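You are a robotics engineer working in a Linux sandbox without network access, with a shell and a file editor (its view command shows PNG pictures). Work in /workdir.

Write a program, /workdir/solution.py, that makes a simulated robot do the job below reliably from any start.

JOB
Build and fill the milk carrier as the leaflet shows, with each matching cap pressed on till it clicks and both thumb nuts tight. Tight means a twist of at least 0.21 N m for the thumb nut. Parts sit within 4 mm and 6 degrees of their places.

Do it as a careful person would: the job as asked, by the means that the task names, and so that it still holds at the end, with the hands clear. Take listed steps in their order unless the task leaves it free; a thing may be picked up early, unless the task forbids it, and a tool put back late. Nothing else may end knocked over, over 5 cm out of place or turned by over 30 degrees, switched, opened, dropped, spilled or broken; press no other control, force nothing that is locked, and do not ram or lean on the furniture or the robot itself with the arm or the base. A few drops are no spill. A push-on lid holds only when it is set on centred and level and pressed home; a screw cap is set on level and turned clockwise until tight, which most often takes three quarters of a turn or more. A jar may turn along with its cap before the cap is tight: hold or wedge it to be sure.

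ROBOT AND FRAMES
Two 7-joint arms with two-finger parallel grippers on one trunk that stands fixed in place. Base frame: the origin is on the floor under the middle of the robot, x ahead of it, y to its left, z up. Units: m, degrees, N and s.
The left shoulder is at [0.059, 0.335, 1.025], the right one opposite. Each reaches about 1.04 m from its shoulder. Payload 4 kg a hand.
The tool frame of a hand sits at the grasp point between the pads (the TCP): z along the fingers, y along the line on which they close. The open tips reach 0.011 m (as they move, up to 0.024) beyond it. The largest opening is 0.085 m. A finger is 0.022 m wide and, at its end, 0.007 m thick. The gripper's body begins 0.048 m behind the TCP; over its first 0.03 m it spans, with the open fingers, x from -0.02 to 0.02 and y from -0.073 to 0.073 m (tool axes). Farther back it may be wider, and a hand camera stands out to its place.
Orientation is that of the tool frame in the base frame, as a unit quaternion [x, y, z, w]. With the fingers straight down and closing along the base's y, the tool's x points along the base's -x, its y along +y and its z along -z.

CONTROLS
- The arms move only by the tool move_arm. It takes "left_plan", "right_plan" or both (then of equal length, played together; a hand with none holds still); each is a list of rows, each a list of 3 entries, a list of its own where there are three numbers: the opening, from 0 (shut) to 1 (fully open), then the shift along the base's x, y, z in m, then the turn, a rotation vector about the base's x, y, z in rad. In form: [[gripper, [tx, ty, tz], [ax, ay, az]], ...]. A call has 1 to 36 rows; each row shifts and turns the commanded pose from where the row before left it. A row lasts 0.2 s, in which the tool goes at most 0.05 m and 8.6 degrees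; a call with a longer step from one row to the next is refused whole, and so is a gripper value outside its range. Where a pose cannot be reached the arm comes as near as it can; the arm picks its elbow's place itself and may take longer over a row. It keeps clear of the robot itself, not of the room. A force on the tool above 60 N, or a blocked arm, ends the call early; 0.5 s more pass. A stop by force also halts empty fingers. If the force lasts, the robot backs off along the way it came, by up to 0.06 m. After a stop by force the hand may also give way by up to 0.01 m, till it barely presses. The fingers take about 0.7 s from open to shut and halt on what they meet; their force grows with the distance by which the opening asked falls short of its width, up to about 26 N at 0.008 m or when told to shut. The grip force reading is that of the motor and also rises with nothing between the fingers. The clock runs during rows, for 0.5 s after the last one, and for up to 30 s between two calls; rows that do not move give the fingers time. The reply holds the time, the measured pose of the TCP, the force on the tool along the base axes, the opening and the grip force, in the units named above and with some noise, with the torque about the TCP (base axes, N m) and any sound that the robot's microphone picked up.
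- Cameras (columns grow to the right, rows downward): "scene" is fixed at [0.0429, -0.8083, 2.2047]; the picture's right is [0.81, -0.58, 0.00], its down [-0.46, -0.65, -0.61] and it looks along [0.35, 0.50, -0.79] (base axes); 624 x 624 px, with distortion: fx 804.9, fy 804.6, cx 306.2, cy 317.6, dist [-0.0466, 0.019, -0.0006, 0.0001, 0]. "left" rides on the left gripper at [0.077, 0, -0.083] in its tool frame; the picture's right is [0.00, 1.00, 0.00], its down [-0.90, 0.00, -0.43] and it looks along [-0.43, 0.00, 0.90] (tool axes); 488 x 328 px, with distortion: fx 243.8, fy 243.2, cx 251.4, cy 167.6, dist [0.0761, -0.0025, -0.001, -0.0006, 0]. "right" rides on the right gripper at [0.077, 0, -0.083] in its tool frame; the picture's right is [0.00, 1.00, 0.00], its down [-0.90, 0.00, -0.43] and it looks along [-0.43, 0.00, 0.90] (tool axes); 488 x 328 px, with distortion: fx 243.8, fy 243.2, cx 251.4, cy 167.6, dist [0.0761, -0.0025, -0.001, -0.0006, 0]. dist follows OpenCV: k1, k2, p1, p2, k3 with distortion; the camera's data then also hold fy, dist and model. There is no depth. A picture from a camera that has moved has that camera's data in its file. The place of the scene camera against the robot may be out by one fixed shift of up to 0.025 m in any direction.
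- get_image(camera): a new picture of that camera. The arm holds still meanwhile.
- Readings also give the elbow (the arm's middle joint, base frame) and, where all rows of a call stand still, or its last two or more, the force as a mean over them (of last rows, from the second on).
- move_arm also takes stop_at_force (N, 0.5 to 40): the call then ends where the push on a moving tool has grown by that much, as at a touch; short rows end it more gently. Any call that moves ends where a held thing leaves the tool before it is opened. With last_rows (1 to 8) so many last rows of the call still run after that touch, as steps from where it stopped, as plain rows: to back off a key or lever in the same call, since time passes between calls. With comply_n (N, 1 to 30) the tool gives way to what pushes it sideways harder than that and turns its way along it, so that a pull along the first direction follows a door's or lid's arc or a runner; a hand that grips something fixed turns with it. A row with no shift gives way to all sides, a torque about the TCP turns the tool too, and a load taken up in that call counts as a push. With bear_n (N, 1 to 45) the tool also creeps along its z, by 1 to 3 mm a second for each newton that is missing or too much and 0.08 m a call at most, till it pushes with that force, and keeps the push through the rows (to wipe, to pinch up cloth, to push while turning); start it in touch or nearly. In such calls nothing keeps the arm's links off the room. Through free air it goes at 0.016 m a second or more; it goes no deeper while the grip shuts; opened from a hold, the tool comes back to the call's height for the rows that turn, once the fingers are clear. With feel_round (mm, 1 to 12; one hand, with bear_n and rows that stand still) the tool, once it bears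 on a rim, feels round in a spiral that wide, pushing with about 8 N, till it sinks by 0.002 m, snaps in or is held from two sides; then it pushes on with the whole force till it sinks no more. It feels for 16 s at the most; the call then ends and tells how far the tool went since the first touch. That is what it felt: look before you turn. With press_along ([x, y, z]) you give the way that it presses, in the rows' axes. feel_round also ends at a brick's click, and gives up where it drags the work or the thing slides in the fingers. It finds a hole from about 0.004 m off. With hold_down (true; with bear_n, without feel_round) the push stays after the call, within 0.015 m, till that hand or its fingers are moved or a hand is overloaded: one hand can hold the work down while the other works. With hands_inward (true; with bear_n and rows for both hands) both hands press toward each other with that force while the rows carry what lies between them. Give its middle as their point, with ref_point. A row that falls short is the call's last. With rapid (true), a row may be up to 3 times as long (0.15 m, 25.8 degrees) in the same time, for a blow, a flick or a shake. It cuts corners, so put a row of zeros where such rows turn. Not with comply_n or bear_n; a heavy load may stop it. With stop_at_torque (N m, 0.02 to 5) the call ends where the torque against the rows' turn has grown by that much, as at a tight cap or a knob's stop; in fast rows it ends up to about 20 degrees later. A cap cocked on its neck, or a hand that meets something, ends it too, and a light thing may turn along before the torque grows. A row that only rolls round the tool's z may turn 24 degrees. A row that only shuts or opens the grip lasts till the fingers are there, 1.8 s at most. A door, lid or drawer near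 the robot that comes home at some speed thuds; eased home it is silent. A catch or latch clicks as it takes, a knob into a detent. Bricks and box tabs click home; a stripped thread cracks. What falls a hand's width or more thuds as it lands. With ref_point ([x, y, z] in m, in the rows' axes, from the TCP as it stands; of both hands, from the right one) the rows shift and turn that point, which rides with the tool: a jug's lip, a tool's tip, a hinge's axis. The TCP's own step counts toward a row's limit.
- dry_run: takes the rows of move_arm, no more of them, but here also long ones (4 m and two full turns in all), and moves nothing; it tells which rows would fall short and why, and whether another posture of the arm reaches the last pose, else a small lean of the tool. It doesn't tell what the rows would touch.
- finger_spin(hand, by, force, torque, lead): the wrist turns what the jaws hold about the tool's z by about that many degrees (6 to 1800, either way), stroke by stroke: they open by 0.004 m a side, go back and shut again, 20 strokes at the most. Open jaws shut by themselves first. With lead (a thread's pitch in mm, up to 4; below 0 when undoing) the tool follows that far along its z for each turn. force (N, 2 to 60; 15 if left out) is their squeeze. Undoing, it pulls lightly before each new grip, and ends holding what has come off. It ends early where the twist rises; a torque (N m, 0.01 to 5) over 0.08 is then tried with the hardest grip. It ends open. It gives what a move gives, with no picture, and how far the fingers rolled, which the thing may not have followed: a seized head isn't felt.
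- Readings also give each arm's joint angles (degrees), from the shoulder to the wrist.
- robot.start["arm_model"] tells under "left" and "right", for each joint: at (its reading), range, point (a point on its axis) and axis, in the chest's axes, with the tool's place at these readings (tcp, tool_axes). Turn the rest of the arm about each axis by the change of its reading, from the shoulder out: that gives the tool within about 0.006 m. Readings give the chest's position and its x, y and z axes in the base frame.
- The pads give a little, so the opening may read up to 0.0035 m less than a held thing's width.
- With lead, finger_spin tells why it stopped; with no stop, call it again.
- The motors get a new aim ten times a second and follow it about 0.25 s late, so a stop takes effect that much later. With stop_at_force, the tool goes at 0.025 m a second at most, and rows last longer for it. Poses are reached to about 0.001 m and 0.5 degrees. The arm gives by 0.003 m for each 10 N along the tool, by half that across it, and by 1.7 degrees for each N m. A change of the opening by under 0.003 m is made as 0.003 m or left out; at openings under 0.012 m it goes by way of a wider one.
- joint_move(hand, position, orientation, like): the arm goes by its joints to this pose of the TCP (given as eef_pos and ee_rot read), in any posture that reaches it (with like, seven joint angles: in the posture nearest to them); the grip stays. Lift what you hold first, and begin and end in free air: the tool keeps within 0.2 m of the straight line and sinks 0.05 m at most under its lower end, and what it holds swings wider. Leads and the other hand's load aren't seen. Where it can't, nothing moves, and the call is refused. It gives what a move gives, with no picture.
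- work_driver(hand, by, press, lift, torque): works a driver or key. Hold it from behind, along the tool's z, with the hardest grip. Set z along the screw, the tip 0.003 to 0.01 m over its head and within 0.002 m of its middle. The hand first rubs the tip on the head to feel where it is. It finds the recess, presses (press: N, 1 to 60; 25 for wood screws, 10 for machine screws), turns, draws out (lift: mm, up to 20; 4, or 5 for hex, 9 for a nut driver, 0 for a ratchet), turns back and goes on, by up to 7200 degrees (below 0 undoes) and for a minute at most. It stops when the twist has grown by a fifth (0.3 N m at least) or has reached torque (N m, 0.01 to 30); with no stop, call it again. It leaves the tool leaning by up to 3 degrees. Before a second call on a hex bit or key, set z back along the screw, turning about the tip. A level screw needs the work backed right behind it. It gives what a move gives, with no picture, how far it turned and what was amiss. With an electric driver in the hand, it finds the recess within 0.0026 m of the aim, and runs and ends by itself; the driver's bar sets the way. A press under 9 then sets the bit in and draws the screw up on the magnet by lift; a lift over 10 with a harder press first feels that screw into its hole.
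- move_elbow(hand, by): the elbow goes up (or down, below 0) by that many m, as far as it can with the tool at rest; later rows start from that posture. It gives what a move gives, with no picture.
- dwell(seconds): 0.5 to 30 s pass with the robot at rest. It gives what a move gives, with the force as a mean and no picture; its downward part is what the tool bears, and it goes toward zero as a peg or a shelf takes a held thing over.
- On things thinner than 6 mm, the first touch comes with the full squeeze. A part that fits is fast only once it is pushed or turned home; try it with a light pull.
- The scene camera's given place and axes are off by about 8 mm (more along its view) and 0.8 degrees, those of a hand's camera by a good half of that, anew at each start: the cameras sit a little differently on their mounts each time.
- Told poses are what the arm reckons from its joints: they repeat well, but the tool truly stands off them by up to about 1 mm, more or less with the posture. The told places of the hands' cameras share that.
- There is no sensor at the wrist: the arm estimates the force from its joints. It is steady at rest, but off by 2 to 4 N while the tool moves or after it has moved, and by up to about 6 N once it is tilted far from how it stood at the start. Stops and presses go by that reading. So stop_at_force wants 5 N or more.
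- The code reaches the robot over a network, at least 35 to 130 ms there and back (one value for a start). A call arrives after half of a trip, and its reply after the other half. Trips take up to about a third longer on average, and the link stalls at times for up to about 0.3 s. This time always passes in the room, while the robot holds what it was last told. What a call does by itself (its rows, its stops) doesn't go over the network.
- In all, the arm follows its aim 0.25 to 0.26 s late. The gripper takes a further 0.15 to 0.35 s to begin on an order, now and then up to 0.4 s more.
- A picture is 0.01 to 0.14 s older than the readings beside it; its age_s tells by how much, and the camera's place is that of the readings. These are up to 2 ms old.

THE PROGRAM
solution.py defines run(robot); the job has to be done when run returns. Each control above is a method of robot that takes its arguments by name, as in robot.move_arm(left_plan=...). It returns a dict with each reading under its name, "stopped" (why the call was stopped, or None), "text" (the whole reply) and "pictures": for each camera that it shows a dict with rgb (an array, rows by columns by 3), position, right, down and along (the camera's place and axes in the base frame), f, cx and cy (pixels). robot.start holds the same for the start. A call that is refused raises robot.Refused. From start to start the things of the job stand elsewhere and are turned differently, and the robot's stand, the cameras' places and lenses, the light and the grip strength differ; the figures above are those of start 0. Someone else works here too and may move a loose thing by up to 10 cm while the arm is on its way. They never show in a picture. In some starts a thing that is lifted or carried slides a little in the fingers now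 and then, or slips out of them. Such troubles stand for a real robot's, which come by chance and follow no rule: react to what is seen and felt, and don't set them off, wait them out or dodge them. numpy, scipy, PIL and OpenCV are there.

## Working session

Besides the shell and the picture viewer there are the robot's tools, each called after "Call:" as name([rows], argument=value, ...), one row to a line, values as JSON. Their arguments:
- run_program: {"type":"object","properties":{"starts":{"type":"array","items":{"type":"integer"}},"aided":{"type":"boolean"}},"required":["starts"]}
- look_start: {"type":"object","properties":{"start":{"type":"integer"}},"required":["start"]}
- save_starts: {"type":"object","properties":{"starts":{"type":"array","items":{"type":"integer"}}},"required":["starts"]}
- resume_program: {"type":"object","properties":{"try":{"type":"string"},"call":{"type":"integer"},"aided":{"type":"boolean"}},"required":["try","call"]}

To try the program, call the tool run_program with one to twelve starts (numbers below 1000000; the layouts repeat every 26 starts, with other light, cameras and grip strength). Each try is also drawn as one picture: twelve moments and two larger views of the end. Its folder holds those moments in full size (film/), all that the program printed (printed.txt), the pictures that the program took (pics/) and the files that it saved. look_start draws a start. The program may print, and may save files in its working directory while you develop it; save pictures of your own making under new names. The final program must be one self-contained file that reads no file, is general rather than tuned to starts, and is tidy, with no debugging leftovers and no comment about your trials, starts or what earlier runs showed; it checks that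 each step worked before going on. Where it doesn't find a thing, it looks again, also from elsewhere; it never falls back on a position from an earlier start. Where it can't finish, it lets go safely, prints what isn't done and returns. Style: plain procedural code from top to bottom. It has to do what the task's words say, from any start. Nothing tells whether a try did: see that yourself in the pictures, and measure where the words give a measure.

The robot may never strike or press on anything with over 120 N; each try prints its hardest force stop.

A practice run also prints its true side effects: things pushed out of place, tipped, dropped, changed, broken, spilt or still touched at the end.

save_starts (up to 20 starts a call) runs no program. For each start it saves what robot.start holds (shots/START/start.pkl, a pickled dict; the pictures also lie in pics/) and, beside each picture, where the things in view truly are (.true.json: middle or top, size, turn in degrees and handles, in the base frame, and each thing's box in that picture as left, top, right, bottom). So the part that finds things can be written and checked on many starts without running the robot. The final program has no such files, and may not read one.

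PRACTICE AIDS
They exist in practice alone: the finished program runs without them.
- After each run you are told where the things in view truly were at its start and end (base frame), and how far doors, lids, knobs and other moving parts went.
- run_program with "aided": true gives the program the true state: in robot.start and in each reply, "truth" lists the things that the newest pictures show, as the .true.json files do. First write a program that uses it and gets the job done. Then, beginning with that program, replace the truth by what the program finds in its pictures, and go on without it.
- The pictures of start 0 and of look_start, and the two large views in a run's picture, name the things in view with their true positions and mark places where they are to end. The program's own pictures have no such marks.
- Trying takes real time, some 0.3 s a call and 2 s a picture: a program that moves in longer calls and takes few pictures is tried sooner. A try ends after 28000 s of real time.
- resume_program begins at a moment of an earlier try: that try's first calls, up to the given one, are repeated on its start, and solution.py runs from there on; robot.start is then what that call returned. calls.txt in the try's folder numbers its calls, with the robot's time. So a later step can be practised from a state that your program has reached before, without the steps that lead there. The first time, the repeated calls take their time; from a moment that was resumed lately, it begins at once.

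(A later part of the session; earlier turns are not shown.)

```bash
cd /workdir; cat src/e_look.py
```

```text
# ---------------------------------------------------------------- going places and looking

def is_held(side):
    return -0.005 < reading(side, "opening") - HANDS[side]["hold"].width < 0.008 and reading(side, "opening") > 0.002


def check_held(side):
    name = HANDS[side]["holds"]
    if name and not is_held(side):
        HANDS[side]["holds"] = None
        raise Dropped(name, side)


def comfort(side, angles):
    """How far each posture keeps the elbow from the wall, the joints from their ends and from lining up, and the elbow from lying far over."""
    _, points, axes = linkage(side, angles)
    sizes, over = np.abs(angles), np.abs(np.arcsin(axes[:, 3, 2])) / DEG
    margins = np.column_stack([[158, 120, 158, 180, 158, 114, 160] - sizes, sizes[:, 1] - 5, sizes[:, 5] - 8 - 0.8 * over, 46 - over])
    return np.minimum(-placed(np.linalg.inv(STATE["wall"]), points[:, 3])[:, 1] - 0.11, 0.2 * DEG * margins.min(1))


def swing_elbow(side, postures):
    """Go through the postures with the tool at rest. Returns whether the arm did."""
    robot, where = STATE["robot"], frame_of(HANDS[side]["aim"])
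    pose = {"position": where[:3, 3].tolist(), "orientation": Rotation.from_matrix(where[:3, :3]).as_quat().tolist()}
    try:
        return not any(take_reply(robot.joint_move(hand=side, like=like, **pose))["stopped"] for like in postures.tolist())
    except robot.Refused:
        return False


def mind_elbow(side, path):
    """Swing the elbow round if the path would else lead the arm into an awkward posture. Returns how many steps the arm can then go."""
    swings = [np.tile(reading(side, "joint angles"), (2, 1))]
    for _ in range(12):
        swings.append(stepped(side, swings[-1], tool(side), np.array([-10, 10]) * DEG))
    postures = [np.concatenate(swings)]
    for goal in frames_of(path[:60]):
        postures.append(stepped(side, postures[-1], goal))
    ease = np.minimum(comfort(side, np.concatenate(postures)), 0.03).reshape(len(postures), -1, 2)
    worst, barred = np.minimum.accumulate(ease[1:]), np.minimum.accumulate(ease[0]) < min(ease[0, 0, 0], 0) - 0.002
    merit = np.average(worst, 0, 0.93 ** np.arange(len(worst))) - 0.0005 * np.arange(13)[:, None] - barred
    far, way = np.unravel_index(np.argmax(merit), merit.shape) if worst[-1, 0, 0] < 0 else (0, 0)
    if not swing_elbow(side, np.array(swings)[1:far + 1, way]):
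        far = 0
        if worst[0, 0, 0] < min(ease[0, 0, 0], -0.035):
            raise Blocked(f"no room for the {side} elbow")
    return int(np.clip(np.sum(worst[:, far, way] > min(ease[0, far, way], 0) - 0.006), 1, 12 if worst[-1, far, way] < 0.03 else 36))


def follow(side, path):
    """Go along the path, stretch by stretch. Returns why the arm was stopped, or None."""
    stopped = None
    while len(path) and not stopped:
        count = mind_elbow(side, path)
        check_held(side)
        stopped, path = play({side: np.vstack([HANDS[side]["aim"], path[:count]])}), path[count:]
    check_held(side)
    return stopped


def path_to(side, goal):
    """The steps to a pose: brisk ones for an empty hand, short ones for a loaded hand, so that a thing that slips isn't flung."""
    hand = HANDS[side]
    if not hand["holds"]:
        return between([hand["aim"], *np.repeat(route(side, goal), 2, axis=0)])
    corners = low_route(side, goal) if gone([hand["aim"], goal] * (1 - UP))[-1] > 0.04 else None
    return evenly(np.array([hand["aim"], *route(side, goal)]) if corners is None else corners, 0.016)


def go(side, goal, opening=None):
    """Travel to a pose through free air."""
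    if opening is not None:
        HANDS[side]["opening"] = opening
    for _ in range(3):
        stopped = follow(side, path_to(side, goal))
        if not stopped:
            if not HANDS[side]["holds"]:
                HANDS[side]["aim"] = goal + 0.3 * (pose_of(side, tool(side), goal[3]) - goal)
            return
        move(side, within_reach(side, HANDS[side]["aim"] + 0.02 * UP), step=0.01)
    raise Trouble(f"the {side} arm was held up: {stopped}")


def choose_parking(table):
    """Let the arms wait well apart, the left one as near the wall as is safe."""
    spare = -placed(np.linalg.inv(table), HANDS["left"]["shoulder"])[1] - 0.21
    HANDS["left"]["heading"] = yaw_of(table) + np.clip(spare / 0.41, -12 * DEG, 20 * DEG)
    HANDS["right"]["heading"] = yaw_of(table) - 20 * DEG


def park(side):
    if np.abs(HANDS[side]["aim"] - parking(side)).max() > 0.02:
        go(side, parking(side))


def travel(side, goal, opening=None):
    park(other(side))
    go(side, goal, opening)


def viewpoint(side, target, distance, heading, roll, lean, above):
    """The pose nearest to the wanted one from which a hand's camera has the target so far above its middle, and how far off it is."""
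    options = np.array(list(itertools.product(np.arange(0, 0.2, 0.025), np.array([0, -30, 30, -60, 60]) * DEG,
                                              np.array([0, -45, 45, -90, 90]) * DEG, np.arange(-30, 41, 5) * DEG)))
    frames = frames_at(Rotation.from_euler("ZYZ", [heading, -lean, roll] + options[:, [1, 3, 2]] * [1, -1, 1])) @ DOWN
    eyes = target - (distance + options[:, :1]) * (frames[:, :3, :3] @ CAMERA_AXES @ [0, -np.sin(above), np.cos(above)])
    frames[:, :3, 3] = eyes - frames[:, :3, :3] @ CAMERA_AT
    poses, costs = poses_of(side, frames), np.abs(options) @ [6, 1, 1, 1.5]
    outline, fixed = outline_of(side), boxes_but(HANDS[side]["holds"])
    good = (reach(side, poses) > 0.004) & (lowest(poses, outline) > STATE["ceiling"])
    for i in sorted(np.flatnonzero(good), key=costs.__getitem__)[:300]:
        if room(poses[i], outline, fixed)[0] > 0.025:
            return poses[i], costs[i]
    return None, np.inf


def watch(target, distance, heading=None, roll=0.0, lean=26 * DEG, sides=None, above=0.0):
    """A list with a view of the target from the hand that does it best; empty if none can."""
    options = []
    for side in sides or STATE["sides"]:
        pose, cost = viewpoint(side, target, distance, azimuth(side, target) if heading is None else heading, roll, lean, above)
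        options.append((cost + np.linalg.norm(target - HANDS[side]["shoulder"]), side, pose))
    _, side, pose = min(options, key=lambda option: option[0])
    if pose is None:
        return []
    try:
        travel(side, pose, None if HANDS[side]["holds"] else 0.0)
    except Blocked:
        return []
    return [snap(side)]


def look_around(target, distance):
    """Views of the target from five sides, clear of the fingers."""
    side = by_distance(target, STATE["sides"])[0]
    return [view for heading, lean in np.array([(0, 14), (90, -17), (0, 43), (-90, -17), (0, -15)]) * DEG
            for view in watch(target, distance, azimuth(side, target) + heading, lean=lean, above=12 * DEG)]


def look_over_table(roll):
    return [view for y, x in itertools.product((-0.12, -0.4, -0.7, -0.95), (0.12, 0.35))
            for view in watch(placed(THINGS["table"]["at"], [x, y, 0]), 0.4, roll=roll)]


def by_distance(point, sides=SIDES):
    return sorted(sides, key=lambda side: np.linalg.norm(point[:3] - HANDS[side]["shoulder"]))


def learn_grey(views):
    for side in {view["camera"] for view in views}:
        STATE[side + " grey"] = table_grey([view for view in views if view["camera"] == side])
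    for view in views:
        view.pop("colours", None)


def scene_middle():
    """The frame on the table at which the scene camera is aimed, with x away from the robot."""
    scene = STATE["robot"].start["pictures"]["scene"]
    position, along = np.array(scene["position"]), np.array(scene["along"])
    middle = position + along * (TABLE - position[2]) / along[2]
    return frame(*middle, np.arctan2(middle[1], middle[0]))


def find_floor():
    """Look where the scene camera is aimed, and then around there, for the carrier's floor."""
    ahead, views = scene_middle(), []
    for offset in ((0, 0), (-0.05, -0.15), (-0.05, 0.15), (0.1, 0), (0, -0.3)):
        target = placed(ahead, [*offset, 0])
        views += watch(target, 0.45, sides=by_distance(target)[:1])
        found = search("floor", 1, views[-2:], target, 0.4, span=0.012, least=1.2, step=0.01)
        if found:
            flip = abs(wrapped(yaw_of(found[0]) - yaw_of(ahead))) > np.pi / 2
            add_thing("floor", "floor", found[0] @ frame(yaw=np.pi * flip))
            return views
    raise Trouble("the carrier's floor was not found")


def find_fixed(of_kind, views, middle, radius, **options):
    """Find a large thing, with more views of where it should be if these don't show it."""
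    for distance, roll in ((0.45, 0), (0.5, 40 * DEG), (0.5, -40 * DEG), (None, None)):
        found = search(of_kind, 1, views, middle, radius, span=0.012, least=0.85, **options)
        if found:
            return add_thing(of_kind, of_kind, found[0])
        views += watch(middle, distance, roll=roll) if distance else []
    raise Trouble(f"the {of_kind} was not found")


def find_loose(views):
    """Add the loose things that are still missing and that the views show. Returns whether all are known."""
    middle = placed(THINGS["table"]["at"], [0.25, -0.55, 0])
    for of_kind, count in LOOSE.items():
        missing = [name for name in (f"{of_kind} {k + 1}" for k in range(count)) if name not in THINGS]
        for name, where in zip(missing, search(of_kind, len(missing), views, middle, 0.62, least=1.35) if missing else []):
            add_thing(name, of_kind, where)
            if of_kind in ("bottle", "cap"):
                paint = THINGS[name]["paint"] = paint_of(name, views)
                if not paint or sum(THINGS[each]["paint"] == paint for each in named(of_kind)) > 2:
                    del THINGS[name]
    return sum(thing["kind"] in LOOSE for thing in THINGS.values()) == sum(LOOSE.values())


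def complete(views):
    """Look over the table from more sides until all the loose things are known."""
    for roll in (50 * DEG, -50 * DEG, None):
        if find_loose(views):
            return
        views += look_over_table(roll) if roll else []
    raise Trouble("some of the parts were not found")


def survey():
    """Find the floor, the rack and the furniture, and learn how the hands' cameras sit. Until it is seen, the wall is taken to be near."""
    THINGS.clear()
    STATE.update(ceiling=TABLE + 0.25, sides=SIDES, wall=frame(*HANDS["left"]["shoulder"], yaw_of(scene_middle())) @ frame(y=0.15))
    for side in SIDES:
        move(side, np.array([*HANDS[side]["aim"][:2], 1.04, *HANDS[side]["aim"][3:]]), parking(side), opening=0.0)
    views = find_floor()
    middle = THINGS["floor"]["at"][:3, 3]
    add_thing("table", "table", frame(*middle[:2], TABLE, yaw_of(STATE["wall"])) @ frame(-0.2, 0.5))
    STATE["sides"] = [side for side in SIDES if np.linalg.norm(middle - HANDS[side]["shoulder"]) < 0.92] or by_distance(middle)[:1]
    for side, (roll, lean) in itertools.product(STATE["sides"], ((-80, 15), (0, 26), (80, 15))):
        views += watch(middle, 0.36, roll=roll * DEG, lean=lean * DEG, sides=[side])
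    views = [view for view in views if view["camera"] in STATE["sides"]]
    learn_grey(views)
    calibrate(views)
    find_fixed("rack", views, middle, 0.45, step=0.008)
    for name, of_kind, y, z in RACK:
        add_thing(name, of_kind, THINGS["rack"]["at"] @ frame(0, y, z), "rack")
    away = THINGS["rack"]["at"][:3, 3] - middle
    ahead = frame(*middle[:2], TABLE, np.arctan2(-away[0], away[1]))
    for y in (0.12, 0.36):
        views += watch(placed(ahead, [-0.1, y, 0]), 0.45, yaw_of(ahead))
    find_fixed("table", views, placed(ahead, [-0.22, 0.58, 0]), 0.25, step=0.012, yaws=yaw_of(ahead) + np.arange(-24, 25, 1.5) * DEG)
    table = STATE["wall"] = THINGS["table"]["at"]
    choose_parking(table)
    for x, y, lean in ((0.14, -0.12, 26), (0.3, -0.15, 35), (0.3, -0.5, 35), (0.1, -0.6, 26), (0.3, -0.85, 35), (0.1, -0.9, 26)):
        views += watch(placed(table, [x, y, 0]), 0.45, yaw_of(table), lean=lean * DEG)
    learn_grey(views)
    find_fixed("leaflet", views, placed(ahead, [0.22, 0, 0]), 0.25, step=0.008, yaws=yaw_of(table) + np.arange(-30, 31, 2) * DEG)
    align("rack", views, 0.003)
    STATE.update(ceiling=CRUISE, survey=views)
    complete(views)


def has_left(name, views):
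    """Whether the views show neither a loose thing's colour nor its edges at its place."""
    model, where = model_of(name), THINGS[name]["at"]
    hits, shown = probe(views, [cover_map(view, movables([name])) for view in views], model["probes"][model["probes"][:, 3] == model["probes"][0, 3]],
                        np.array([[*where[:3, 3], yaw_of(where)]]), not model["symmetry"])
    return np.mean(shown > 0) > 0.75 and hits.sum() < 0.3 * shown.sum() and not locate(name, views, (0.004,))


def search_colours(name, views, radius):
    """Look for a loose thing on the table around its last place. Returns whether it was found."""
    thing = THINGS.pop(name)
    for where in search(thing["kind"], 2, views, thing["at"][:3, 3], radius, least=1.35):
        THINGS[name] = dict(thing, at=where)
        if "paint" not in thing or paint_of(name, views) == thing["paint"]:
            return True
    THINGS[name] = thing
    return False


def look_for(name, middle, radius):
    """Look at a place from all sides for a part that may lie any way, and at what it may have pushed. Returns whether it is there."""
    of_kind = THINGS[name]["kind"]
    STATE["ceiling"] = CRUISE + 0.06 * (of_kind == "end board")
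    views = look_around(middle, 0.24 if of_kind in ("cap", "nut") else 0.3)
    STATE["ceiling"] = CRUISE
    if len(views) < 2 or not examine(name, views, middle, radius):
        return False
    for each in neighbours(name, 0.02):
        locate(THINGS[each]["on"] or each, views)
    return True


def neighbours(name, distance):
    """The parts near a thing that are not yet in the carrier."""
    return [each for each, thing in THINGS.items() if each != name and thing["kind"] in SEATS and thing["on"] != "floor"
            and gaps(boxes_of([name])[None], boxes_of([each]), distance)[0] < distance]


def middle_of(name):
    return (THINGS[name]["at"] @ heart_of(name))[:3, 3]


def places_to_look(name):
    """Where a lost part may be, and how far around: below its last place, then wherever its colour shows on the table."""
    below, views = (middle_of(name) + [*middle_of(name)[:2], TABLE]) / 2, []
    yield below, 0.16
    for roll in (0, 60 * DEG):
        views += look_over_table(roll)
        for place in coloured_patches(name, views, below):
            yield place, 0.1


def find_fallen(name):
    """Find a part however it lies. If it is off the middle of the views, it is looked at once more."""
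    THINGS[name]["doubts"] += 1
    for middle, radius in places_to_look(name):
        if look_for(name, middle, radius) and (np.linalg.norm(middle_of(name) - middle) < 0.07 or look_for(name, middle_of(name), 0.08)):
            return
    raise Trouble(f"the {THINGS[name]['kind']} was not found again")


def find_again(name):
    """Look for a thing that isn't where it was. A loose one that stood upright has most likely been moved a little."""
    middle, views, thing = np.array([*THINGS[name]["at"][:2, 3], TABLE]), [], THINGS[name]
    if name in ("floor", "rack"):
        for rolls, radius, turn in (((0,), 0.03, 15), ((60, -60), 0.12, 35)):
            views = [view for roll in rolls for view in watch(middle, 0.42, roll=roll * DEG)]
            if search_edges(name, views, radius, turn * DEG):
                return
        raise Trouble(f"the {name} was not found again")
    for roll in (0, 60) if thing["kind"] in LOOSE and not thing["doubts"] and not is_astray(name) else ():
        views += watch(middle, 0.31, roll=roll * DEG)
        if search_colours(name, views, 0.15):
            THINGS[name]["doubts"] = 1
            return
    find_fallen(name)


def refresh(views):
    """Find the loose things again that the views show to have left their places. Returns whether there were any."""
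    before = {name: THINGS[name]["at"] for name in loose_things()}
    gone = [name for name in before if has_left(name, views)]
    for name in gone:
        find_again(name)
    return any(np.linalg.norm((THINGS[name]["at"] - before[name])[:3, 3]) > 0.005 for name in gone)


def locate(name, views, spans=(0.003, 0.012)):
    """Take a thing's exact place from the views. Returns whether they show it there."""
    before = THINGS[name]["at"]
    for span in spans:
        if align(name, views, span)[0] > 0.5:
            return True
        set_frame(name, before)
    return False
```

```bash
cd /workdir; cat src/a_base.py
```

```text
"""Build the milk carrier, fill it, cap the bottles and screw the handle on.

Things are modelled as boxes and edges. Colours find them, their edges give their exact
places, and every move is checked against the boxes before it is made.
Lengths are in metres and angles in radians. A "frame" is a 4 x 4 pose. A "pose" of a hand is
(x, y, z, twist, lean about x, lean about y), where twist is the heading of its camera side.
"""
import itertools
from collections import namedtuple

import cv2
import numpy as np
from scipy.optimize import least_squares
from scipy.sparse import csr_matrix
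from scipy.sparse.csgraph import dijkstra
from scipy.spatial import cKDTree
from scipy.spatial.transform import Rotation

DEG = np.pi / 180
TABLE = 0.74
SIDES = ("left", "right")
DOWN = np.diag([1.0, -1.0, -1.0, 1.0])
UP = np.array([0, 0, 1.0, 0, 0, 0])
NOTHING = np.zeros((0, 4, 4))
WIDEST = 0.085
WRIST, UPPER_ARM, FOREARM = 0.3097, 0.4208, 0.3143
CAMERA_AT = np.array([0.077, 0.0, -0.083])
CAMERA_AXES = np.array([[0, 1, 0], [-0.9027, 0, -0.4303], [-0.4303, 0, 0.9027]]).T

DICE = np.random.default_rng(1)
STATE = {}   # the robot and its last reply
HANDS = {}   # for each hand: shoulder, aim, opening, camera mount, what it holds and how
THINGS = {}  # for each thing found: its kind and its frame


class Trouble(Exception):
    """A step could not be done."""


class Blocked(Trouble):
    """There is no clear way to a pose."""


class Dropped(Trouble):
    """A thing has left the fingers; the arguments are its name and the hand."""


# ---------------------------------------------------------------- geometry

def frame(x=0.0, y=0.0, z=0.0, yaw=0.0, tilt=(0.0, 0.0)):
    result = np.eye(4)
    result[:3, :3] = cv2.Rodrigues(np.array([0.0, 0.0, yaw]))[0] @ cv2.Rodrigues(np.array([*tilt, 0.0], float))[0]
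    result[:3, 3] = x, y, z
    return result


def frames_at(turns, places=0.0):
    result = np.tile(np.eye(4), (len(turns), 1, 1))
    result[:, :3, :3], result[:, :3, 3] = turns.as_matrix(), places
    return result


def random_frames(places):
    return frames_at(Rotation.from_quat(DICE.normal(size=(len(places), 4))), places)


def placed(where, points):
    return np.asarray(points) @ where[:3, :3].T + where[:3, 3]


def yaw_of(where):
    return np.arctan2(where[1, 0], where[0, 0])


def wrapped(angle, period=2 * np.pi):
    return (angle + period / 2) % period - period / 2


def unit(vectors):
    return vectors / (np.linalg.norm(vectors, axis=-1, keepdims=True) + 1e-12)


def box(x0, x1, y0, y1, z0, z1):
    """A box as a matrix whose columns are its three half axes and its middle."""
    result = np.diag([abs(x1 - x0) / 2, abs(y1 - y0) / 2, abs(z1 - z0) / 2, 1.0])
    result[:3, 3] = (x0 + x1) / 2, (y0 + y1) / 2, (z0 + z1) / 2
    return result


def beam(start, end, across):
    """A box from start to end with the half axis `across` and a third one of across[3]."""
    result = np.eye(4)
    along = (np.array(end) - start) / 2
    result[:3] = np.column_stack([along, across[:3], unit(np.cross(along, across[:3])) * across[3], along + start])
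    return result


def cylinder(radius, z0, z1):
    return [frame(yaw=k * 45 * DEG) @ box(-0.96 * radius, 0.96 * radius, -0.4 * radius, 0.4 * radius, z0, z1)
            for k in range(4)]


def gaps(moving, fixed, far=0.03):
    """For each set of boxes in `moving`, its least distance from the `fixed` boxes, up to `far`."""
    result = np.full(len(moving), far)
    if not len(fixed):
        return result
    apart = np.abs(moving[:, :, None, :3, 3] - fixed[:, :3, 3])
    apart -= np.abs(moving[:, :, None, :3, :3]).sum(-1) + np.abs(fixed[:, :3, :3]).sum(-1)
    k, i, j = np.nonzero(apart.max(-1) < far)
    a, b = moving[k, i, :3], fixed[j, :3]
    rows_a, rows_b = a[:, :, :3].transpose(0, 2, 1), b[:, :, :3].transpose(0, 2, 1)
    crossed = np.cross(unit(rows_a)[:, :, None], unit(rows_b)[:, None]).reshape(-1, 9, 3)
    axes = unit(np.concatenate([rows_a, rows_b, crossed + 1e-9], 1))
    gap = np.abs(axes @ (a - b)[:, :, 3:])[..., 0] - np.abs(axes @ a[:, :, :3]).sum(2) - np.abs(axes @ b[:, :, :3]).sum(2)
    np.minimum.at(result, k, gap.max(1))
    return result


def clear_of(points, boxes):
    """How far each point lies outside all the boxes."""
    result = np.ones(len(points))
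    for each in boxes:
        result = np.minimum(result, (np.abs((points - each[:3, 3]) @ unit(each[:3, :3].T).T) - np.linalg.norm(each[:3, :3], axis=0)).max(1))
    return result


def lowest_of(boxes):
    return (boxes[..., 2, 3] - np.abs(boxes[..., 2, :3]).sum(-1)).min(-1)


def hidden(eye, points, boxes, slack=0.0015):
    """Which points a box hides from the eye."""
    if not len(boxes):
        return np.zeros(len(points), bool)
    inverse = np.linalg.inv(boxes)
    start = inverse[:, :3, :3] @ eye + inverse[:, :3, 3]
    step = np.einsum("bij,pj->pbi", inverse[:, :3, :3], points - eye) + 1e-12
    near, far = (-np.sign(step) - start) / step, (np.sign(step) - start) / step
    through = np.minimum(far.min(2), 1) - np.maximum(near.max(2), 0)
    return through.max(1) * np.linalg.norm(points - eye, axis=1) > slack


# ---------------------------------------------------------------- the hands

def tip_of(opening):
    """How far the finger tips reach beyond the TCP."""
    return np.sqrt(0.0602 ** 2 - (opening / 2 - 0.0047) ** 2) - 0.0358


def hand_boxes(opening):
    tip, half, swing = tip_of(opening), opening / 2, 0.8 * (1 - opening / WIDEST) - 0.119
    boxes = [box(-0.02, 0.02, -0.045, 0.045, -0.08, -0.048), box(-0.0375, 0.0375, -0.044, 0.044, -0.14, -0.075),
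             box(-0.056, -0.03, -0.025, 0.025, -0.118, -0.08), box(0.03, 0.1, -0.016, 0.016, -0.118, -0.08),
             box(-0.047, 0.083, -0.047, 0.047, -0.175, -0.133), box(-0.046, 0.046, -0.046, 0.046, -0.36, -0.175)]
    for s in (-1, 1):
        knuckle = np.array([0, s * (0.0306 + 0.0317 * np.cos(swing)), -0.083 + 0.0317 * np.sin(swing)])
        boxes += [box(-0.011, 0.011, s * half, s * (half + 0.008), tip - 0.038, tip),
                  box(-0.009, 0.009, s * half, s * (half + 0.0145), tip - 0.038, tip - 0.008),
                  box(-0.0195, 0.0195, s * (half + 0.001), s * (half + 0.031), tip - 0.06, tip - 0.038),
                  beam([0, s * (half + 0.025), tip - 0.048], knuckle, [0.0195, 0, 0, 0.0075]),
                  box(-0.0195, 0.0195, s * 0.03, knuckle[1] + s * 0.0075, -0.095, knuckle[2] + 0.007)]
    return np.array(boxes)


def frames_of(poses):
    poses = np.atleast_2d(poses)
    turn = Rotation.from_rotvec(poses[:, 3:4] * [0, 0, 1]) * Rotation.from_rotvec(poses[:, [4, 5, 5]] * [1, 1, 0])
    return frames_at(turn, poses[:, :3]) @ DOWN


def frame_of(pose):
    return frames_of(pose)[0]


def azimuth(side, point):
    away = np.asarray(point)[..., :2] - HANDS[side]["shoulder"][:2]
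    return np.arctan2(away[..., 1], away[..., 0])


def poses_of(side, frames, twist_near=None):
    """The poses for tool frames, with the twist that keeps the last joint nearest to its middle."""
    frames = np.reshape(frames, (-1, 4, 4))
    turn = Rotation.from_matrix((frames @ DOWN)[:, :3, :3])
    near = azimuth(side, frames[:, :3, 3] - WRIST * frames[:, :3, 2]) if twist_near is None else twist_near
    twist = near + wrapped(2 * np.arctan2(*turn.as_quat().T[2:]) - near)
    lean = (Rotation.from_rotvec(-twist[:, None] * [0, 0, 1]) * turn).as_rotvec()
    return np.column_stack([frames[:, :3, 3], twist, lean[:, :2]])


def pose_of(side, where, twist_near=None):
    return poses_of(side, where, twist_near)[0]


def other(side):
    return SIDES[side == "left"]


def parking(side):
    heading = HANDS[side]["heading"]
    return np.array([*(HANDS[side]["shoulder"][:2] + 0.41 * np.array([np.cos(heading), np.sin(heading)])), 1.04, heading, 0, 0])


def limits(side, poses):
    """With the elbow on top, the margins of the wrist's distance from the shoulder and from the parked hand, of the upper arm's rise and of the wrist's three joints."""
    poses = np.atleast_2d(poses)
    frames = frames_of(poses)
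    across, along = frames[:, :3, 0], frames[:, :3, 2]
    wrist = frames[:, :3, 3] - WRIST * along
    line = wrist - HANDS[side]["shoulder"]
    distance = np.linalg.norm(line, axis=1)
    line = unit(line)
    cosine = np.clip((distance ** 2 + FOREARM ** 2 - UPPER_ARM ** 2) / (2 * distance * FOREARM), -1, 1)[:, None]
    sine, top = np.sqrt(1 - cosine ** 2), unit([0, 0, 1] - line * line[:, 2:])
    forearm = cosine * line - sine * top
    bend = np.arccos(np.clip((forearm * along).sum(1), -1, 1))
    wring = np.arctan2((np.cross(line, top) * along).sum(1), -((sine * line + cosine * top) * along).sum(1))
    rough = poses[:, 3] - azimuth(side, wrist)
    roll = rough + wrapped(np.arctan2((np.cross(across, forearm) * along).sum(1), (across * forearm).sum(1)) - rough)
    upper = distance[:, None] * line - FOREARM * forearm
    rise = np.arctan2(upper[:, 2], (upper[:, :2] * unit(line[:, :2])).sum(1))
    parked = np.linalg.norm(wrist[:, :2] - parking(other(side))[:2], axis=1)
    angles = np.array([83 * DEG - rise, 135 * DEG - np.abs(wring), 113 * DEG - bend, bend - 18 * DEG, 167 * DEG - np.abs(roll)])
    return np.vstack([0.727 - distance, distance - 0.35, parked - 0.24, 0.2 * angles])


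def reach(side, poses):
    """How far inside the arm's easy reach the poses lie; below zero they lie outside it."""
    return limits(side, poses).min(0)


def between(poses, step=0.045, turn=8 * DEG):
    """The poses after the first one, with as many put between them as the steps need."""
    result = []
    for a, b in zip(poses[:-1], poses[1:]):
        count = int(max(1, np.ceil(np.linalg.norm((b - a)[:3]) / step - 1e-6), np.ceil(np.linalg.norm((b - a)[3:]) / turn - 1e-6)))
        while count > 1 and turned(np.linspace(a, b, count + 1)).max() > turn:
            count += 1
        result.extend(np.linspace(a, b, count + 1)[1:])
    return np.array(result)


def gone(poses):
    """The length of the way up to each pose, with turns counted as the way of a point on a part's rim."""
    return np.concatenate([[0], np.cumsum(np.linalg.norm(np.diff(poses, axis=0) * [1, 1, 1, 0.15, 0.15, 0.15], axis=1))])


def evenly(poses, step):
    """Poses at even steps along the way through these, after the first one, starting and ending gently."""
    way = gone(poses)
    times = np.linspace(0, 1, int(way[-1] / step) + 4)
    speeds = np.minimum(np.minimum(times[1:], 1 - times[:-1]) * len(times), 3)
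    return np.column_stack([np.interp(np.cumsum(speeds) / speeds.sum() * way[-1], way, values) for values in np.transpose(poses)])


def turns(poses):
    axes = frames_of(poses)[:, :3, :3]
    return Rotation.from_matrix(axes[1:] @ axes[:-1].transpose(0, 2, 1)).as_rotvec()


def turned(poses):
    return np.linalg.norm(turns(poses), axis=1)


def tool(side):
    """The tool frame as the arm last read it."""
    return frames_at(Rotation.from_quat([reading(side, "ee_rot")]), reading(side, "eef_pos"))[0]


def reading(side, name):
    return np.array(STATE["reply"][side + "_" + name], float)


def read_pose(side):
    roll = HANDS[side]["roll sign"] * reading(side, "joint angles")[6] * DEG
    where = tool(side)
    return pose_of(side, where, azimuth(side, where[:3, 3] - WRIST * where[:3, 2]) + roll)


def linkage(side, angles):
    """For each set of joint angles: the tool's frame, a point on each joint's axis, and these axes."""
    start = STATE["robot"].start
    model, points, axes = start["arm_model"][side], [], []
    where = frames_at(Rotation.from_matrix([np.transpose(start["chest axes"])]), start["chest position"])
    for point, axis, turn in zip(np.array(model["point"]), unit(np.array(model["axis"])), (angles - model["at"]).T * DEG):
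        where = where @ frames_at(Rotation.from_rotvec(np.outer(turn, axis)), point)
        points.append(where[:, :3, 3])
        axes.append(where[:, :3, :3] @ axis)
        where = where @ frame(*-point)
    return where @ frames_at(Rotation.from_matrix([np.transpose(model["tool_axes"])]), model["tcp"]), np.stack(points, 1), np.stack(axes, 1)


def stepped(side, angles, goal, swing=0.0):
    """The joint angles after the least change that brings the tool to the goal, as the arm itself would make it, and a swing of the elbow."""
    where, points, axes = linkage(side, angles)
    rates = np.concatenate([np.cross(axes, where[:, None, :3, 3] - points), axes], 2).transpose(0, 2, 1)
    rates = np.concatenate([rates, np.linalg.svd(rates)[2][:, 6:]], 1)
    turn = Rotation.from_matrix(goal[:3, :3] @ where[:, :3, :3].transpose(0, 2, 1)).as_rotvec()
    error = np.column_stack([(goal - where)[:, :3, 3], turn, swing * np.sign(np.linalg.det(rates))])
    return angles + np.clip(np.linalg.pinv(rates) @ error[..., None] / DEG, -30, 30)[..., 0]


def begin(robot):
    STATE.clear()
    THINGS.clear()
    STATE.update(robot=robot, reply=robot.start, clicks=0, misses=0)
    for side in SIDES:
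        model = robot.start["arm_model"][side]
        HANDS[side] = {"shoulder": linkage(side, reading(side, "joint angles")[None])[1][0, 1],
                       "roll sign": -np.sign(np.dot(model["axis"][6], model["tool_axes"][2])),
                       "opening": WIDEST, "mount": np.zeros(6), "holds": None, "hold": None, "grip": np.eye(4)}
        HANDS[side]["aim"] = read_pose(side)
        HANDS[side]["heading"] = azimuth(side, HANDS[side]["aim"])


def rows_for(side, path):
    """The arm takes rows to four decimals, so they are rounded in such a way that the errors don't add up."""
    grip = float(np.clip(HANDS[side]["opening"] / WIDEST, 0, 1))
    sums = np.hstack([path[:, :3], np.cumsum(np.vstack([np.zeros(3), turns(path)]), axis=0)])
    return [[grip, row[:3], row[3:]] for row in np.diff(sums.round(4), axis=0).round(4).tolist()]


def take_reply(reply):
    STATE["reply"] = reply
    STATE["clicks"] += "snap" in str(reply.get("heard"))
    for side, hand in HANDS.items():
        if hand["holds"]:
            THINGS[hand["holds"]]["at"] = tool(side) @ hand["grip"]
    return reply


def play(paths, **options):
    """Lead each hand along its path of poses. Returns why the arms were stopped, or None."""
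    plans = {side: rows_for(side, path) for side, path in paths.items()}
    for first in range(0, max(map(len, plans.values())), 36):
        stopped = take_reply(STATE["robot"].move_arm(**{side + "_plan": rows[first:first + 36] for side, rows in plans.items()}, **options))["stopped"]
        if stopped:
            break
    for side, path in paths.items():
        error = pose_of(side, tool(side), path[-1, 3]) - path[-1]
        if not stopped and "bear_n" not in options and (np.abs(error).max() > 0.04 or np.linalg.norm(error[:3]) > 0.007):
            stopped = "fell short"
        if stopped and "row's line" in stopped:
            line = np.vstack([path[0], between(path, 0.0002, 0.2 * DEG)])
            HANDS[side]["aim"] = line[np.argmin(np.linalg.norm((line - path[-1] - error) * [1, 1, 1, 0.03, 0.03, 0.03], axis=1))]
        else:
            HANDS[side]["aim"] = read_pose(side) if stopped or "bear_n" in options else path[-1]
    return stopped


def move(side, *poses, step=0.045, turn=8 * DEG, rest=0, opening=None, **options):
    """Go through the poses in straight lines and rest for some rows. Returns why the arm was stopped, or None."""
    hand = HANDS[side]
    if opening is not None:
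        hand["opening"] = opening
    path = np.array([hand["aim"], *between([hand["aim"], *poses], step, turn)])
    return play({side: np.concatenate([path, np.tile(path[-1], (rest if poses else max(rest, 1), 1))])}, **options)
```

```bash
cd /workdir; grep -n "^ *\[\(11\|19\|21\) " runs/036_start141/log.txt | cut -c1-600; ls runs/ | grep -E "start(11|37|115|63|89|141)$"; cat dev/lg.sh; sed -n 1,80p runs/036_start141/printed.txt | cut -c1-300 | head -40
```

```text
10:   [11 t29] move_arm left 11 {} pos[602.6, 347.2, 1081.3] F[-1.2, 0.5, 0.3] op0.0 j[5, 14, 8, 90, -2, 50, 0] ez1.43 wall 0.40  
17:   [19 t38] move_arm left 7 {} pos[588.4, 543.1, 1080.3] F[-1.5, -2.4, 1.8] op0.0 j[6, 22, 46, 84, -31, 60, 46] ez1.41 wall 0.40 stopped in row 7 (left hand): the arm was blocked (hand on something outsid {'stops so far': 1}
19:   [21 t40] move_arm left 3 {} pos[591.6, 542.3, 1098.7] F[-2.9, -6.2, 5.0] op0.0 j[6, 21, 47, 83, -32, 61, 46] ez1.42 wall 0.40 stopped in row 3 (left hand): the force on the tool passed its limit at 64  {'stops so far': '2, the hardest at 64 N'}
012_start11
036_start141
#!/bin/bash
# lg.sh RUN FROM TO [all]: compact log between calls
f=/workdir/runs/$1/log.txt
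awk -v a=$2 -v b=$3 '{n=$1; gsub(/[^0-9]/,"",n); if ($0 ~ /^ *\[[0-9]+ t/) cur=n+0} cur>=a && cur<=b' $f | { if [ -z "$4" ]; then grep -v "^   \[" ; else cat; fi; } | sed 's/move_arm //; s/stop_at_force/saf/; s/hardest press of base, trunk or arm so far/HP/; s/ez1.*wall ...../ /; s/(.* hand): the force.*//; s/sig \[[^]]*\] //; s/, /,/g; s/-0\.0\b/0/g; s/\.0\b//g' | cut -c1-170
TROUBLE 24 the left arm was held up: stopped in row 3 (left hand): the force on t
TROUBLE 98 some of the parts were not found
TROUBLE 134 some of the parts were not found
TROUBLE 175 some of the parts were not found
Not finished: some of the parts were not found. Not in place: 2 x end board, 1 x long divider, 2 x side board, 2 x short divider, 2 x block, 4 x bottle, 4 x cap, 1 x bar, 2 x nut. The thumb nuts are not known to be tight.
[177] [68] 281 wall 0.3 jm 10
```

```bash
cd /workdir; dev/lg.sh 036_start146 0 66 a | cut -c1-220; dev/lg.sh 036_start145 0 24 a | cut -c1-220
```

```text
   [1 t5] left 22 {} pos[436.4,173.5,1039.7] F[1.5,-0.5,-0.4] op0 j[22,14,-1,91,0,74,0] ez1.43   
   [2 t10] right 23 {} pos[463.9,-285.3,1040] F[-0.4,1.3,0.1] op0 j[-21,18,-36,90,11,76,-10] ez1.43   
   [3 t13] right 10 {} pos[759.7,-63.8,1076.9] F[0.3,-2.4,-1.8] op0 j[8,45,-35,48,31,62,-14] ez1.33   
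[4 t13 p1] search floor 1 [[755,196]] 0.3s
   [5 t16] right 10 {} pos[462.9,-285.2,1040.3] F[-1.7,0.6,-1] op0 j[-21,18,-37,90,11,76,-10]   
   [6 t18] left 10 {} pos[706.9,116.8,1018.6] F[-0.2,1.5,0.6] op0 j[15,49,-13,38,12,84,69]   
   [8 t22] left 12 {} pos[718.7,203.7,1032.6] F[-1.3,-2,0.7] op0 j[11,33,1,70,-1,52,2]   
   [10 t25] left 12 {} pos[741.6,288,1018.8] F[-1.2,-0.9,0.4] op0 j[8,49,17,38,-15,85,-66]   
   [12 t28] left 13 {} pos[437.3,173.6,1040.2] F[1,0.4,-0.2] op0 j[20,14,-3,91,1,75,0]   
   [13 t31] right 11 {} pos[729.8,54.6,1023.2] F[-0.3,-1.1,-0.6] op0 j[23,53,-19,35,13,69,-76]   
   [15 t36] right 22 {} pos[722.4,119.1,1021.9] F[-0.9,-2.3,-1.7] op0 j[14,59,-45,35,19,63,33]   
   [17 t39] right 12 {} pos[623.2,61,1048.3] F[-1.6,0.5,-1.9] op0 j[9,53,-55,43,24,79,85]   
   [18 t40] joint_move right 0 {'hand': 'right','like': [10,51,-48,43,17,78,87]} pos[623,61,1047.5] F[-2.6,1,-1.3] op0 j[10,52,-49,43,18,78,87]   
   [19 t42] joint_move right 0 {'hand': 'right','like': [12,50,-41,43,11,78,90]} pos[623,61.3,1047.7] F[-0.2,-0.3,-1.6] op0 j[12,50,-41,43,11,78,90]   
   [20 t44] right 9 {} pos[592.1,89.4,1020.2] F[-2.4,-0.5,-0.6] op0 j[5,41,-45,74,15,44,104]   
[21 t44 p7] mounts [[10,5.2,5.1,17.5,-11.6,22.1],[3.3,1.4,9.8,-2.8,-18.6,35.5]]
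[21 t44 p7] search rack 1 [[744,165]] 5.2s
   [22 t53] right 7 {} pos[627.8,-141.2,1065.5] F[-0.7,1.4,-0.2] op0 j[8,47,-35,37,24,101,133]   
[23 t53 p8] search table 1 [[811,-561]] 1.5s
   [24 t56] joint_move left 0 {'hand': 'left','like': [26,14,4,91,-1,75,2]} pos[437.6,173.9,1040] F[0.4,0.2,1] op0 j[25,14,3,91,-1,75,2]   
   [25 t57] joint_move left 0 {'hand': 'left','like': [31,14,12,91,-3,75,4]} pos[437.5,173.8,1040.1] F[-0.3,1.1,1] op0 j[31,14,11,91,-3,75,4]   
   [26 t58] joint_move left 0 {'hand': 'left','like': [37,14,20,91,-5,75,6]} pos[437.4,173.8,1040] F[1.3,0.4,1] op0 j[36,14,17,91,-4,75,5]   
   [27 t59] joint_move left 0 {'hand': 'left','like': [43,15,27,92,-7,75,8]} pos[437.4,173.7,1040] F[-0.7,0,0.8] op0 j[41,15,24,91,-6,75,8]   
   [28 t60] joint_move left 0 {'hand': 'left','like': [49,16,35,92,-9,75,11]} pos[437.4,173.6,1040.1] F[0.1,0.5,0.2] op0 j[47,16,33,92,-9,76,10]   
   [29 t61] joint_move left 0 {'hand': 'left','like': [54,16,42,92,-11,76,13]} pos[437.3,173.7,1040] F[0,-0.3,-1] op0 j[51,16,38,92,-10,76,12]   
   [30 t62] joint_move left 0 {'hand': 'left','like': [59,18,50,92,-14,77,16]} pos[437.2,173.8,1040.2] F[0.1,-0.4,-0.3] op0 j[57,17,46,92,-13,76,14]   
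   [31 t64] joint_move left 0 {'hand': 'left','like': [64,19,57,92,-17,77,19]} pos[437.2,173.6,1040.1] F[-0.6,-1.3,1.6] op0 j[63,19,56,92,-16,78,18]   
   [32 t64] joint_move left 0 {'hand': 'left','like': [68,22,65,92,-20,79,22]} pos[436.9,173.9,1040.2] F[-0.3,0.1,1.5] op0 j[66,21,61,92,-18,78,20]   
   [33 t66] joint_move left 0 {'hand': 'left','like': [71,24,72,92,-24,80,26]} pos[437.3,173.8,1040.3] F[-0.5,0,1.2] op0 j[70,23,69,92,-22,80,24]   
   [34 t72] left 12 {} pos[111.2,202.9,1036.8] F[-0.7,-1.3,0.1] op0 j[34,-24,-18,124,-7,81,-117]  stopped in row 12 (left hand): the arm was blocked (upper arm on somethi
   [35 t77] left 25 {} pos[110.5,-37.5,1056.2] F[-1.8,1,-0.6] op0 j[46,15,-45,92,10,79,-160]   {'HP': '51 N','stops so far': 1}
   [36 t78] joint_move left 0 {'hand': 'left','like': [52,13,-37,92,7,79,-157]} pos[110.5,-37.1,1056.2] F[-1.1,-0.1,0.5] op0 j[53,13,-36,92,7,79,-157]   {'HP': '51 N','st
   [37 t80] joint_move left 0 {'hand': 'left','like': [58,12,-30,93,5,78,-155]} pos[110.5,-37,1056.4] F[0.2,-0.1,-0.4] op0 j[57,12,-30,93,5,78,-155]   {'HP': '51 N','stop
   [38 t80] joint_move left 0 {'hand': 'left','like': [63,11,-22,93,3,78,-153]} pos[111,-37.3,1057] F[-1.1,0.2,-1.1] op0 j[63,11,-22,93,4,78,-154]   {'HP': '51 N','stops 
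   [39 t82] joint_move left 0 {'hand': 'left','like': [70,11,-14,93,2,78,-152]} pos[110.9,-37.1,1056.8] F[-1.4,-0.6,-0.5] op0 j[69,11,-15,93,2,78,-152]   {'HP': '51 N','s
   [40 t83] joint_move left 0 {'hand': 'left','like': [76,10,-7,93,0,78,-150]} pos[111.2,-37.1,1056.9] F[-2.3,0.1,-0.3] op0 j[76,10,-7,93,1,78,-150]   {'HP': '51 N','stop
   [41 t84] joint_move left 0 {'hand': 'left','like': [82,10,1,93,-1,78,-149]} pos[111.2,-37.1,1056.9] F[-1.1,0.2,-0.2] op0 j[82,10,1,93,-1,78,-149]   {'HP': '51 N','stop
   [42 t85] joint_move left 0 {'hand': 'left','like': [88,10,8,94,-2,78,-147]} pos[111.2,-37,1056.9] F[0.1,-1.5,0.2] op0 j[86,10,6,94,-2,78,-148]   {'HP': '51 N','stops s
   [43 t86] joint_move left 0 {'hand': 'left','like': [95,10,16,94,-3,78,-146]} pos[111.1,-37.1,1056.9] F[0,-1.7,-1.1] op0 j[94,10,15,94,-3,78,-146]   {'HP': '51 N','stop
   [44 t87] joint_move left 0 {'hand': 'left','like': [101,10,23,94,-5,78,-144]} pos[111.2,-37,1056.9] F[-0.3,-0.6,-1.4] op0 j[98,10,20,94,-4,78,-145]   {'HP': '51 N','st
   [45 t88] joint_move left 0 {'hand': 'left','like': [107,10,31,94,-6,79,-143]} pos[111.2,-37,1056.8] F[0,-0.1,-1.1] op0 j[102,10,25,94,-5,79,-144]   {'HP': '51 N','stop
   [46 t89] joint_move left 0 {'hand': 'left','like': [113,11,39,94,-7,79,-141]} pos[111,-37,1056.8] F[0.5,-0.1,-1.7] op0 j[108,11,33,94,-6,79,-142]   {'HP': '51 N','stop
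   [47 t90] joint_move left 0 {'hand': 'left','like': [119,12,46,95,-9,79,-139]} pos[111,-36.9,1056.9] F[1.1,-0.7,-0.1] op0 j[116,11,43,94,-8,79,-140]   {'HP': '51 N','st
   [48 t91] left 1 {} pos[83.9,-19.2,1055.5] F[0.9,-1.5,0.4] op0 j[127,8,49,98,-7,78,-152]   {'HP': '51 N','stops so far': 1}
   [49 t92] joint_move left 0 {'hand': 'left','like': [133,9,57,98,-9,78,-150]} pos[82.9,-19.7,1055.2] F[-0.3,-1.1,-0.4] op0 j[130,9,53,98,-8,78,-151]   {'HP': '51 N','st
   [50 t93] joint_move left 0 {'hand': 'left','like': [139,11,65,99,-11,78,-148]} pos[82.9,-19.6,1055.4] F[-1,-1.4,0.6] op0 j[136,10,60,98,-10,78,-149]   {'HP': '51 N','s
   [51 t94] joint_move left 0 {'hand': 'left','like': [144,13,72,99,-13,79,-145]} pos[83,-19.6,1055.5] F[-0.6,0.1,-0.3] op0 j[144,14,74,98,-14,80,-143]   {'HP': '51 N','s
   [52 t95] joint_move left 0 {'hand': 'left','like': [148,15,79,99,-16,80,-141]} pos[83.2,-19.6,1055.4] F[-1,-0.7,0] op0 j[145,15,76,98,-15,80,-142]   {'HP': '51 N','sto
   [53 t96] joint_move left 0 {'hand': 'left','like': [150,19,86,99,-20,82,-136]} pos[83,-19.5,1055.6] F[0.7,0.5,-0.7] op0 j[148,19,85,98,-20,82,-136]   {'HP': '51 N','st
   [54 t98] joint_move left 0 {'hand': 'left','like': [150,23,92,99,-24,84,-131]} pos[83.1,-19.4,1055.4] F[-1.2,1.1,0.5] op0 j[149,23,91,98,-24,84,-131]   {'HP': '51 N','
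   [55 t98] joint_move left 0 {'hand': 'left','like': [150,28,97,99,-28,87,-125]} pos[82.7,-19.3,1055.5] F[0.1,0.7,0] op0 j[149,28,96,98,-28,88,-125]   {'HP': '51 N','sto
   [56 t100] joint_move left 0 {'hand': 'left','like': [149,33,101,99,-32,90,-120]} pos[83.1,-19.7,1055.6] F[-0.6,-0.4,-0.3] op0 j[148,33,101,98,-32,91,-120]   {'HP': '51
[56 t100 p8] REFUSED joint_move it found no way there; nothing moved
   [57 t100] left 1 {} pos[54.9,-2.4,1054.9] F[0,-2.5,-0.5] op0 j[156,35,108,102,-34,92,-127]   {'HP': '51 N','stops so far': 1}
   [58 t102] joint_move left 0 {'hand': 'left','like': [153,40,112,102,-37,96,-122]} pos[54.9,-2.4,1054.8] F[-0.8,-1.6,0.5] op0 j[153,41,112,102,-37,97,-122]   {'HP': '51
[58 t102 p8] REFUSED joint_move it found no way there; nothing moved
   [59 t103] left 1 {} pos[33.9,10.8,1053.9] F[0.9,-1.2,0.7] op0 j[157,43,117,104,-38,99,-127]   {'HP': '51 N','stops so far': 1}
   [60 t104] left 4 {} pos[33.8,-19.5,1074.3] F[-0.6,2.6,-1.3] op0 j[136,30,93,96,-42,104,-131]   {'HP': '51 N','stops so far': 1}
   [61 t105] joint_move left 0 {'hand': 'left','like': [136,35,99,96,-44,109,-126]} pos[33.9,-19.5,1073.8] F[0.2,1.5,-1.5] op0 j[136,29,92,96,-41,104,-132]   {'HP': '51 N
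   [62 t106] joint_move left 0 {'hand': 'left','like': [135,40,104,96,-47,113,-122]} pos[34.2,-19.6,1074] F[0.4,0.1,-0.7] op0 j[136,29,91,96,-41,103,-132]   {'HP': '51 N'
   [63 t106] left 3 {} pos[10.5,-2.8,1071.5] F[1.3,-0.8,-0.2] op0 j[149,28,101,102,-41,100,-139]   {'HP': '51 N','stops so far': 1}
   [64 t108] left 3 {} pos[10.5,-22.8,1091.5] F[-0.3,1,-0.6] op0 j[130,24,83,97,-45,105,-140]   {'HP': '51 N','stops so far': 1}
[64 t108 p8] TROUBLE the left arm was held up: fell short
[64 t108 p8] CHECKPOINT 64 trouble
   [65 t109] left 15 {} pos[-5.7,-10.3,1039.6] F[-0.7,-1.9,-0.7] op0 j[137,24,86,108,-47,94,-140] ez1.41   {'HP': '51 N','stops so far': 1}
   [66 t114] right 22 {} pos[-310.2,-149.5,1038.8] F[-0.4,0.4,-0.1] op0 j[14,-63,-60,89,-60,117,63] ez1.21   {'HP': '51 N','stops so far': 1}
   [1 t5] left 20 {} pos[393.8,570.6,1039.9] F[0.4,0.5,1.5] op0 j[-34,15,2,90,0,75,1] ez1.43   
   [2 t9] right 19 {} pos[326.4,-18.3,1039.9] F[2.1,-0.7,-1.4] op0 j[67,15,24,91,-6,75,8] ez1.43   
   [3 t12] left 8 {} pos[637.6,460.9,1081.8] F[-0.2,-0.2,0.9] op0 j[-19,21,-9,80,4,54,-3] ez1.42   
[4 t12 p1] search floor 1 [[484,633]] 0.2s
   [5 t14] left 9 {} pos[509.1,543.6,1018.7] F[1.3,-1,1.6] op0 j[-37,22,-18,87,10,63,62]   
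   [7 t18] left 12 {} pos[453.9,611.9,1033.3] F[1.3,-2.4,0.8] op0 j[-38,8,-2,106,0,39,1]   
   [9 t21] left 12 {} pos[408.4,686.8,1018.8] F[1.3,-0.5,1.3] op0 j[-38,20,13,87,-8,63,-62]   
[10 t21 p4] mounts [[-4.3,3,-1.8,10.5,28.3,1],[0,0,0,0,0,0]]
[10 t21 p4] search rack 1 [[472,622]] 2.8s
   [11 t27] left 7 {} pos[480.6,450,1081.7] F[-0.3,0.1,1.7] op0 j[6,28,15,70,15,98,-123]   
   [13 t29] left 8 {} pos[380.3,325.6,1066.6] F[0.2,-0.4,2] op0 j[16,16,2,89,14,96,-100]   
[14 t29 p6] search table 1 [] 1.1s
   [15 t34] left 12 {} pos[502.4,405.8,1022.6] F[-0.1,0.4,1.2] op0 j[-11,18,-8,90,9,68,-20]   
   [16 t36] joint_move left 0 {'hand': 'left','like': [-6,17,0,90,7,68,-17]} pos[502.2,405.9,1022.7] F[0.4,-0.3,1.9] op0 j[-6,18,0,90,6,68,-17]   
   [17 t39] left 12 {} pos[455.3,344.1,1024.2] F[0.7,0.2,0.7] op0 j[-33,14,-20,99,-15,67,78]   
   [18 t42] left 12 {} pos[333.9,245.1,1059.2] F[-0.3,-1.3,1.5] op0 j[-25,33,-39,86,-8,106,130]   
   [19 t44] left 8 {} pos[265.7,217.1,1048.3] F[0.7,-1,1.3] op0 j[-44,14,-38,113,-26,88,137]   
[20 t44 p7] search table 1 [] 1.3s
   [21 t48] left 11 {} pos[283.3,304.6,1054.1] F[0.4,-1.1,0.4] op0 j[-58,10,-18,118,-32,91,103]   
[22 t48 p8] search table 1 [] 1.5s
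[22 t48 p8] TROUBLE no clear way for the left hand
[22 t48 p8] CHECKPOINT 22 trouble
[22 t48 p8] search table 1 [] 1.5s
[22 t48 p8] TROUBLE the table was not found
[22 t48 p8] CHECKPOINT 22 trouble
   [23 t60] left 14 {} pos[394.3,570.6,1040.5] F[0.3,-1.2,2.3] op0 j[-45,16,-12,90,4,75,-3] ez1.43   
   [24 t61] right 2 {} pos[326.8,-18.5,1039.9] F[1.9,-0.8,-1.1] op0 j[67,15,24,91,-6,75,7] ez1.43   
```

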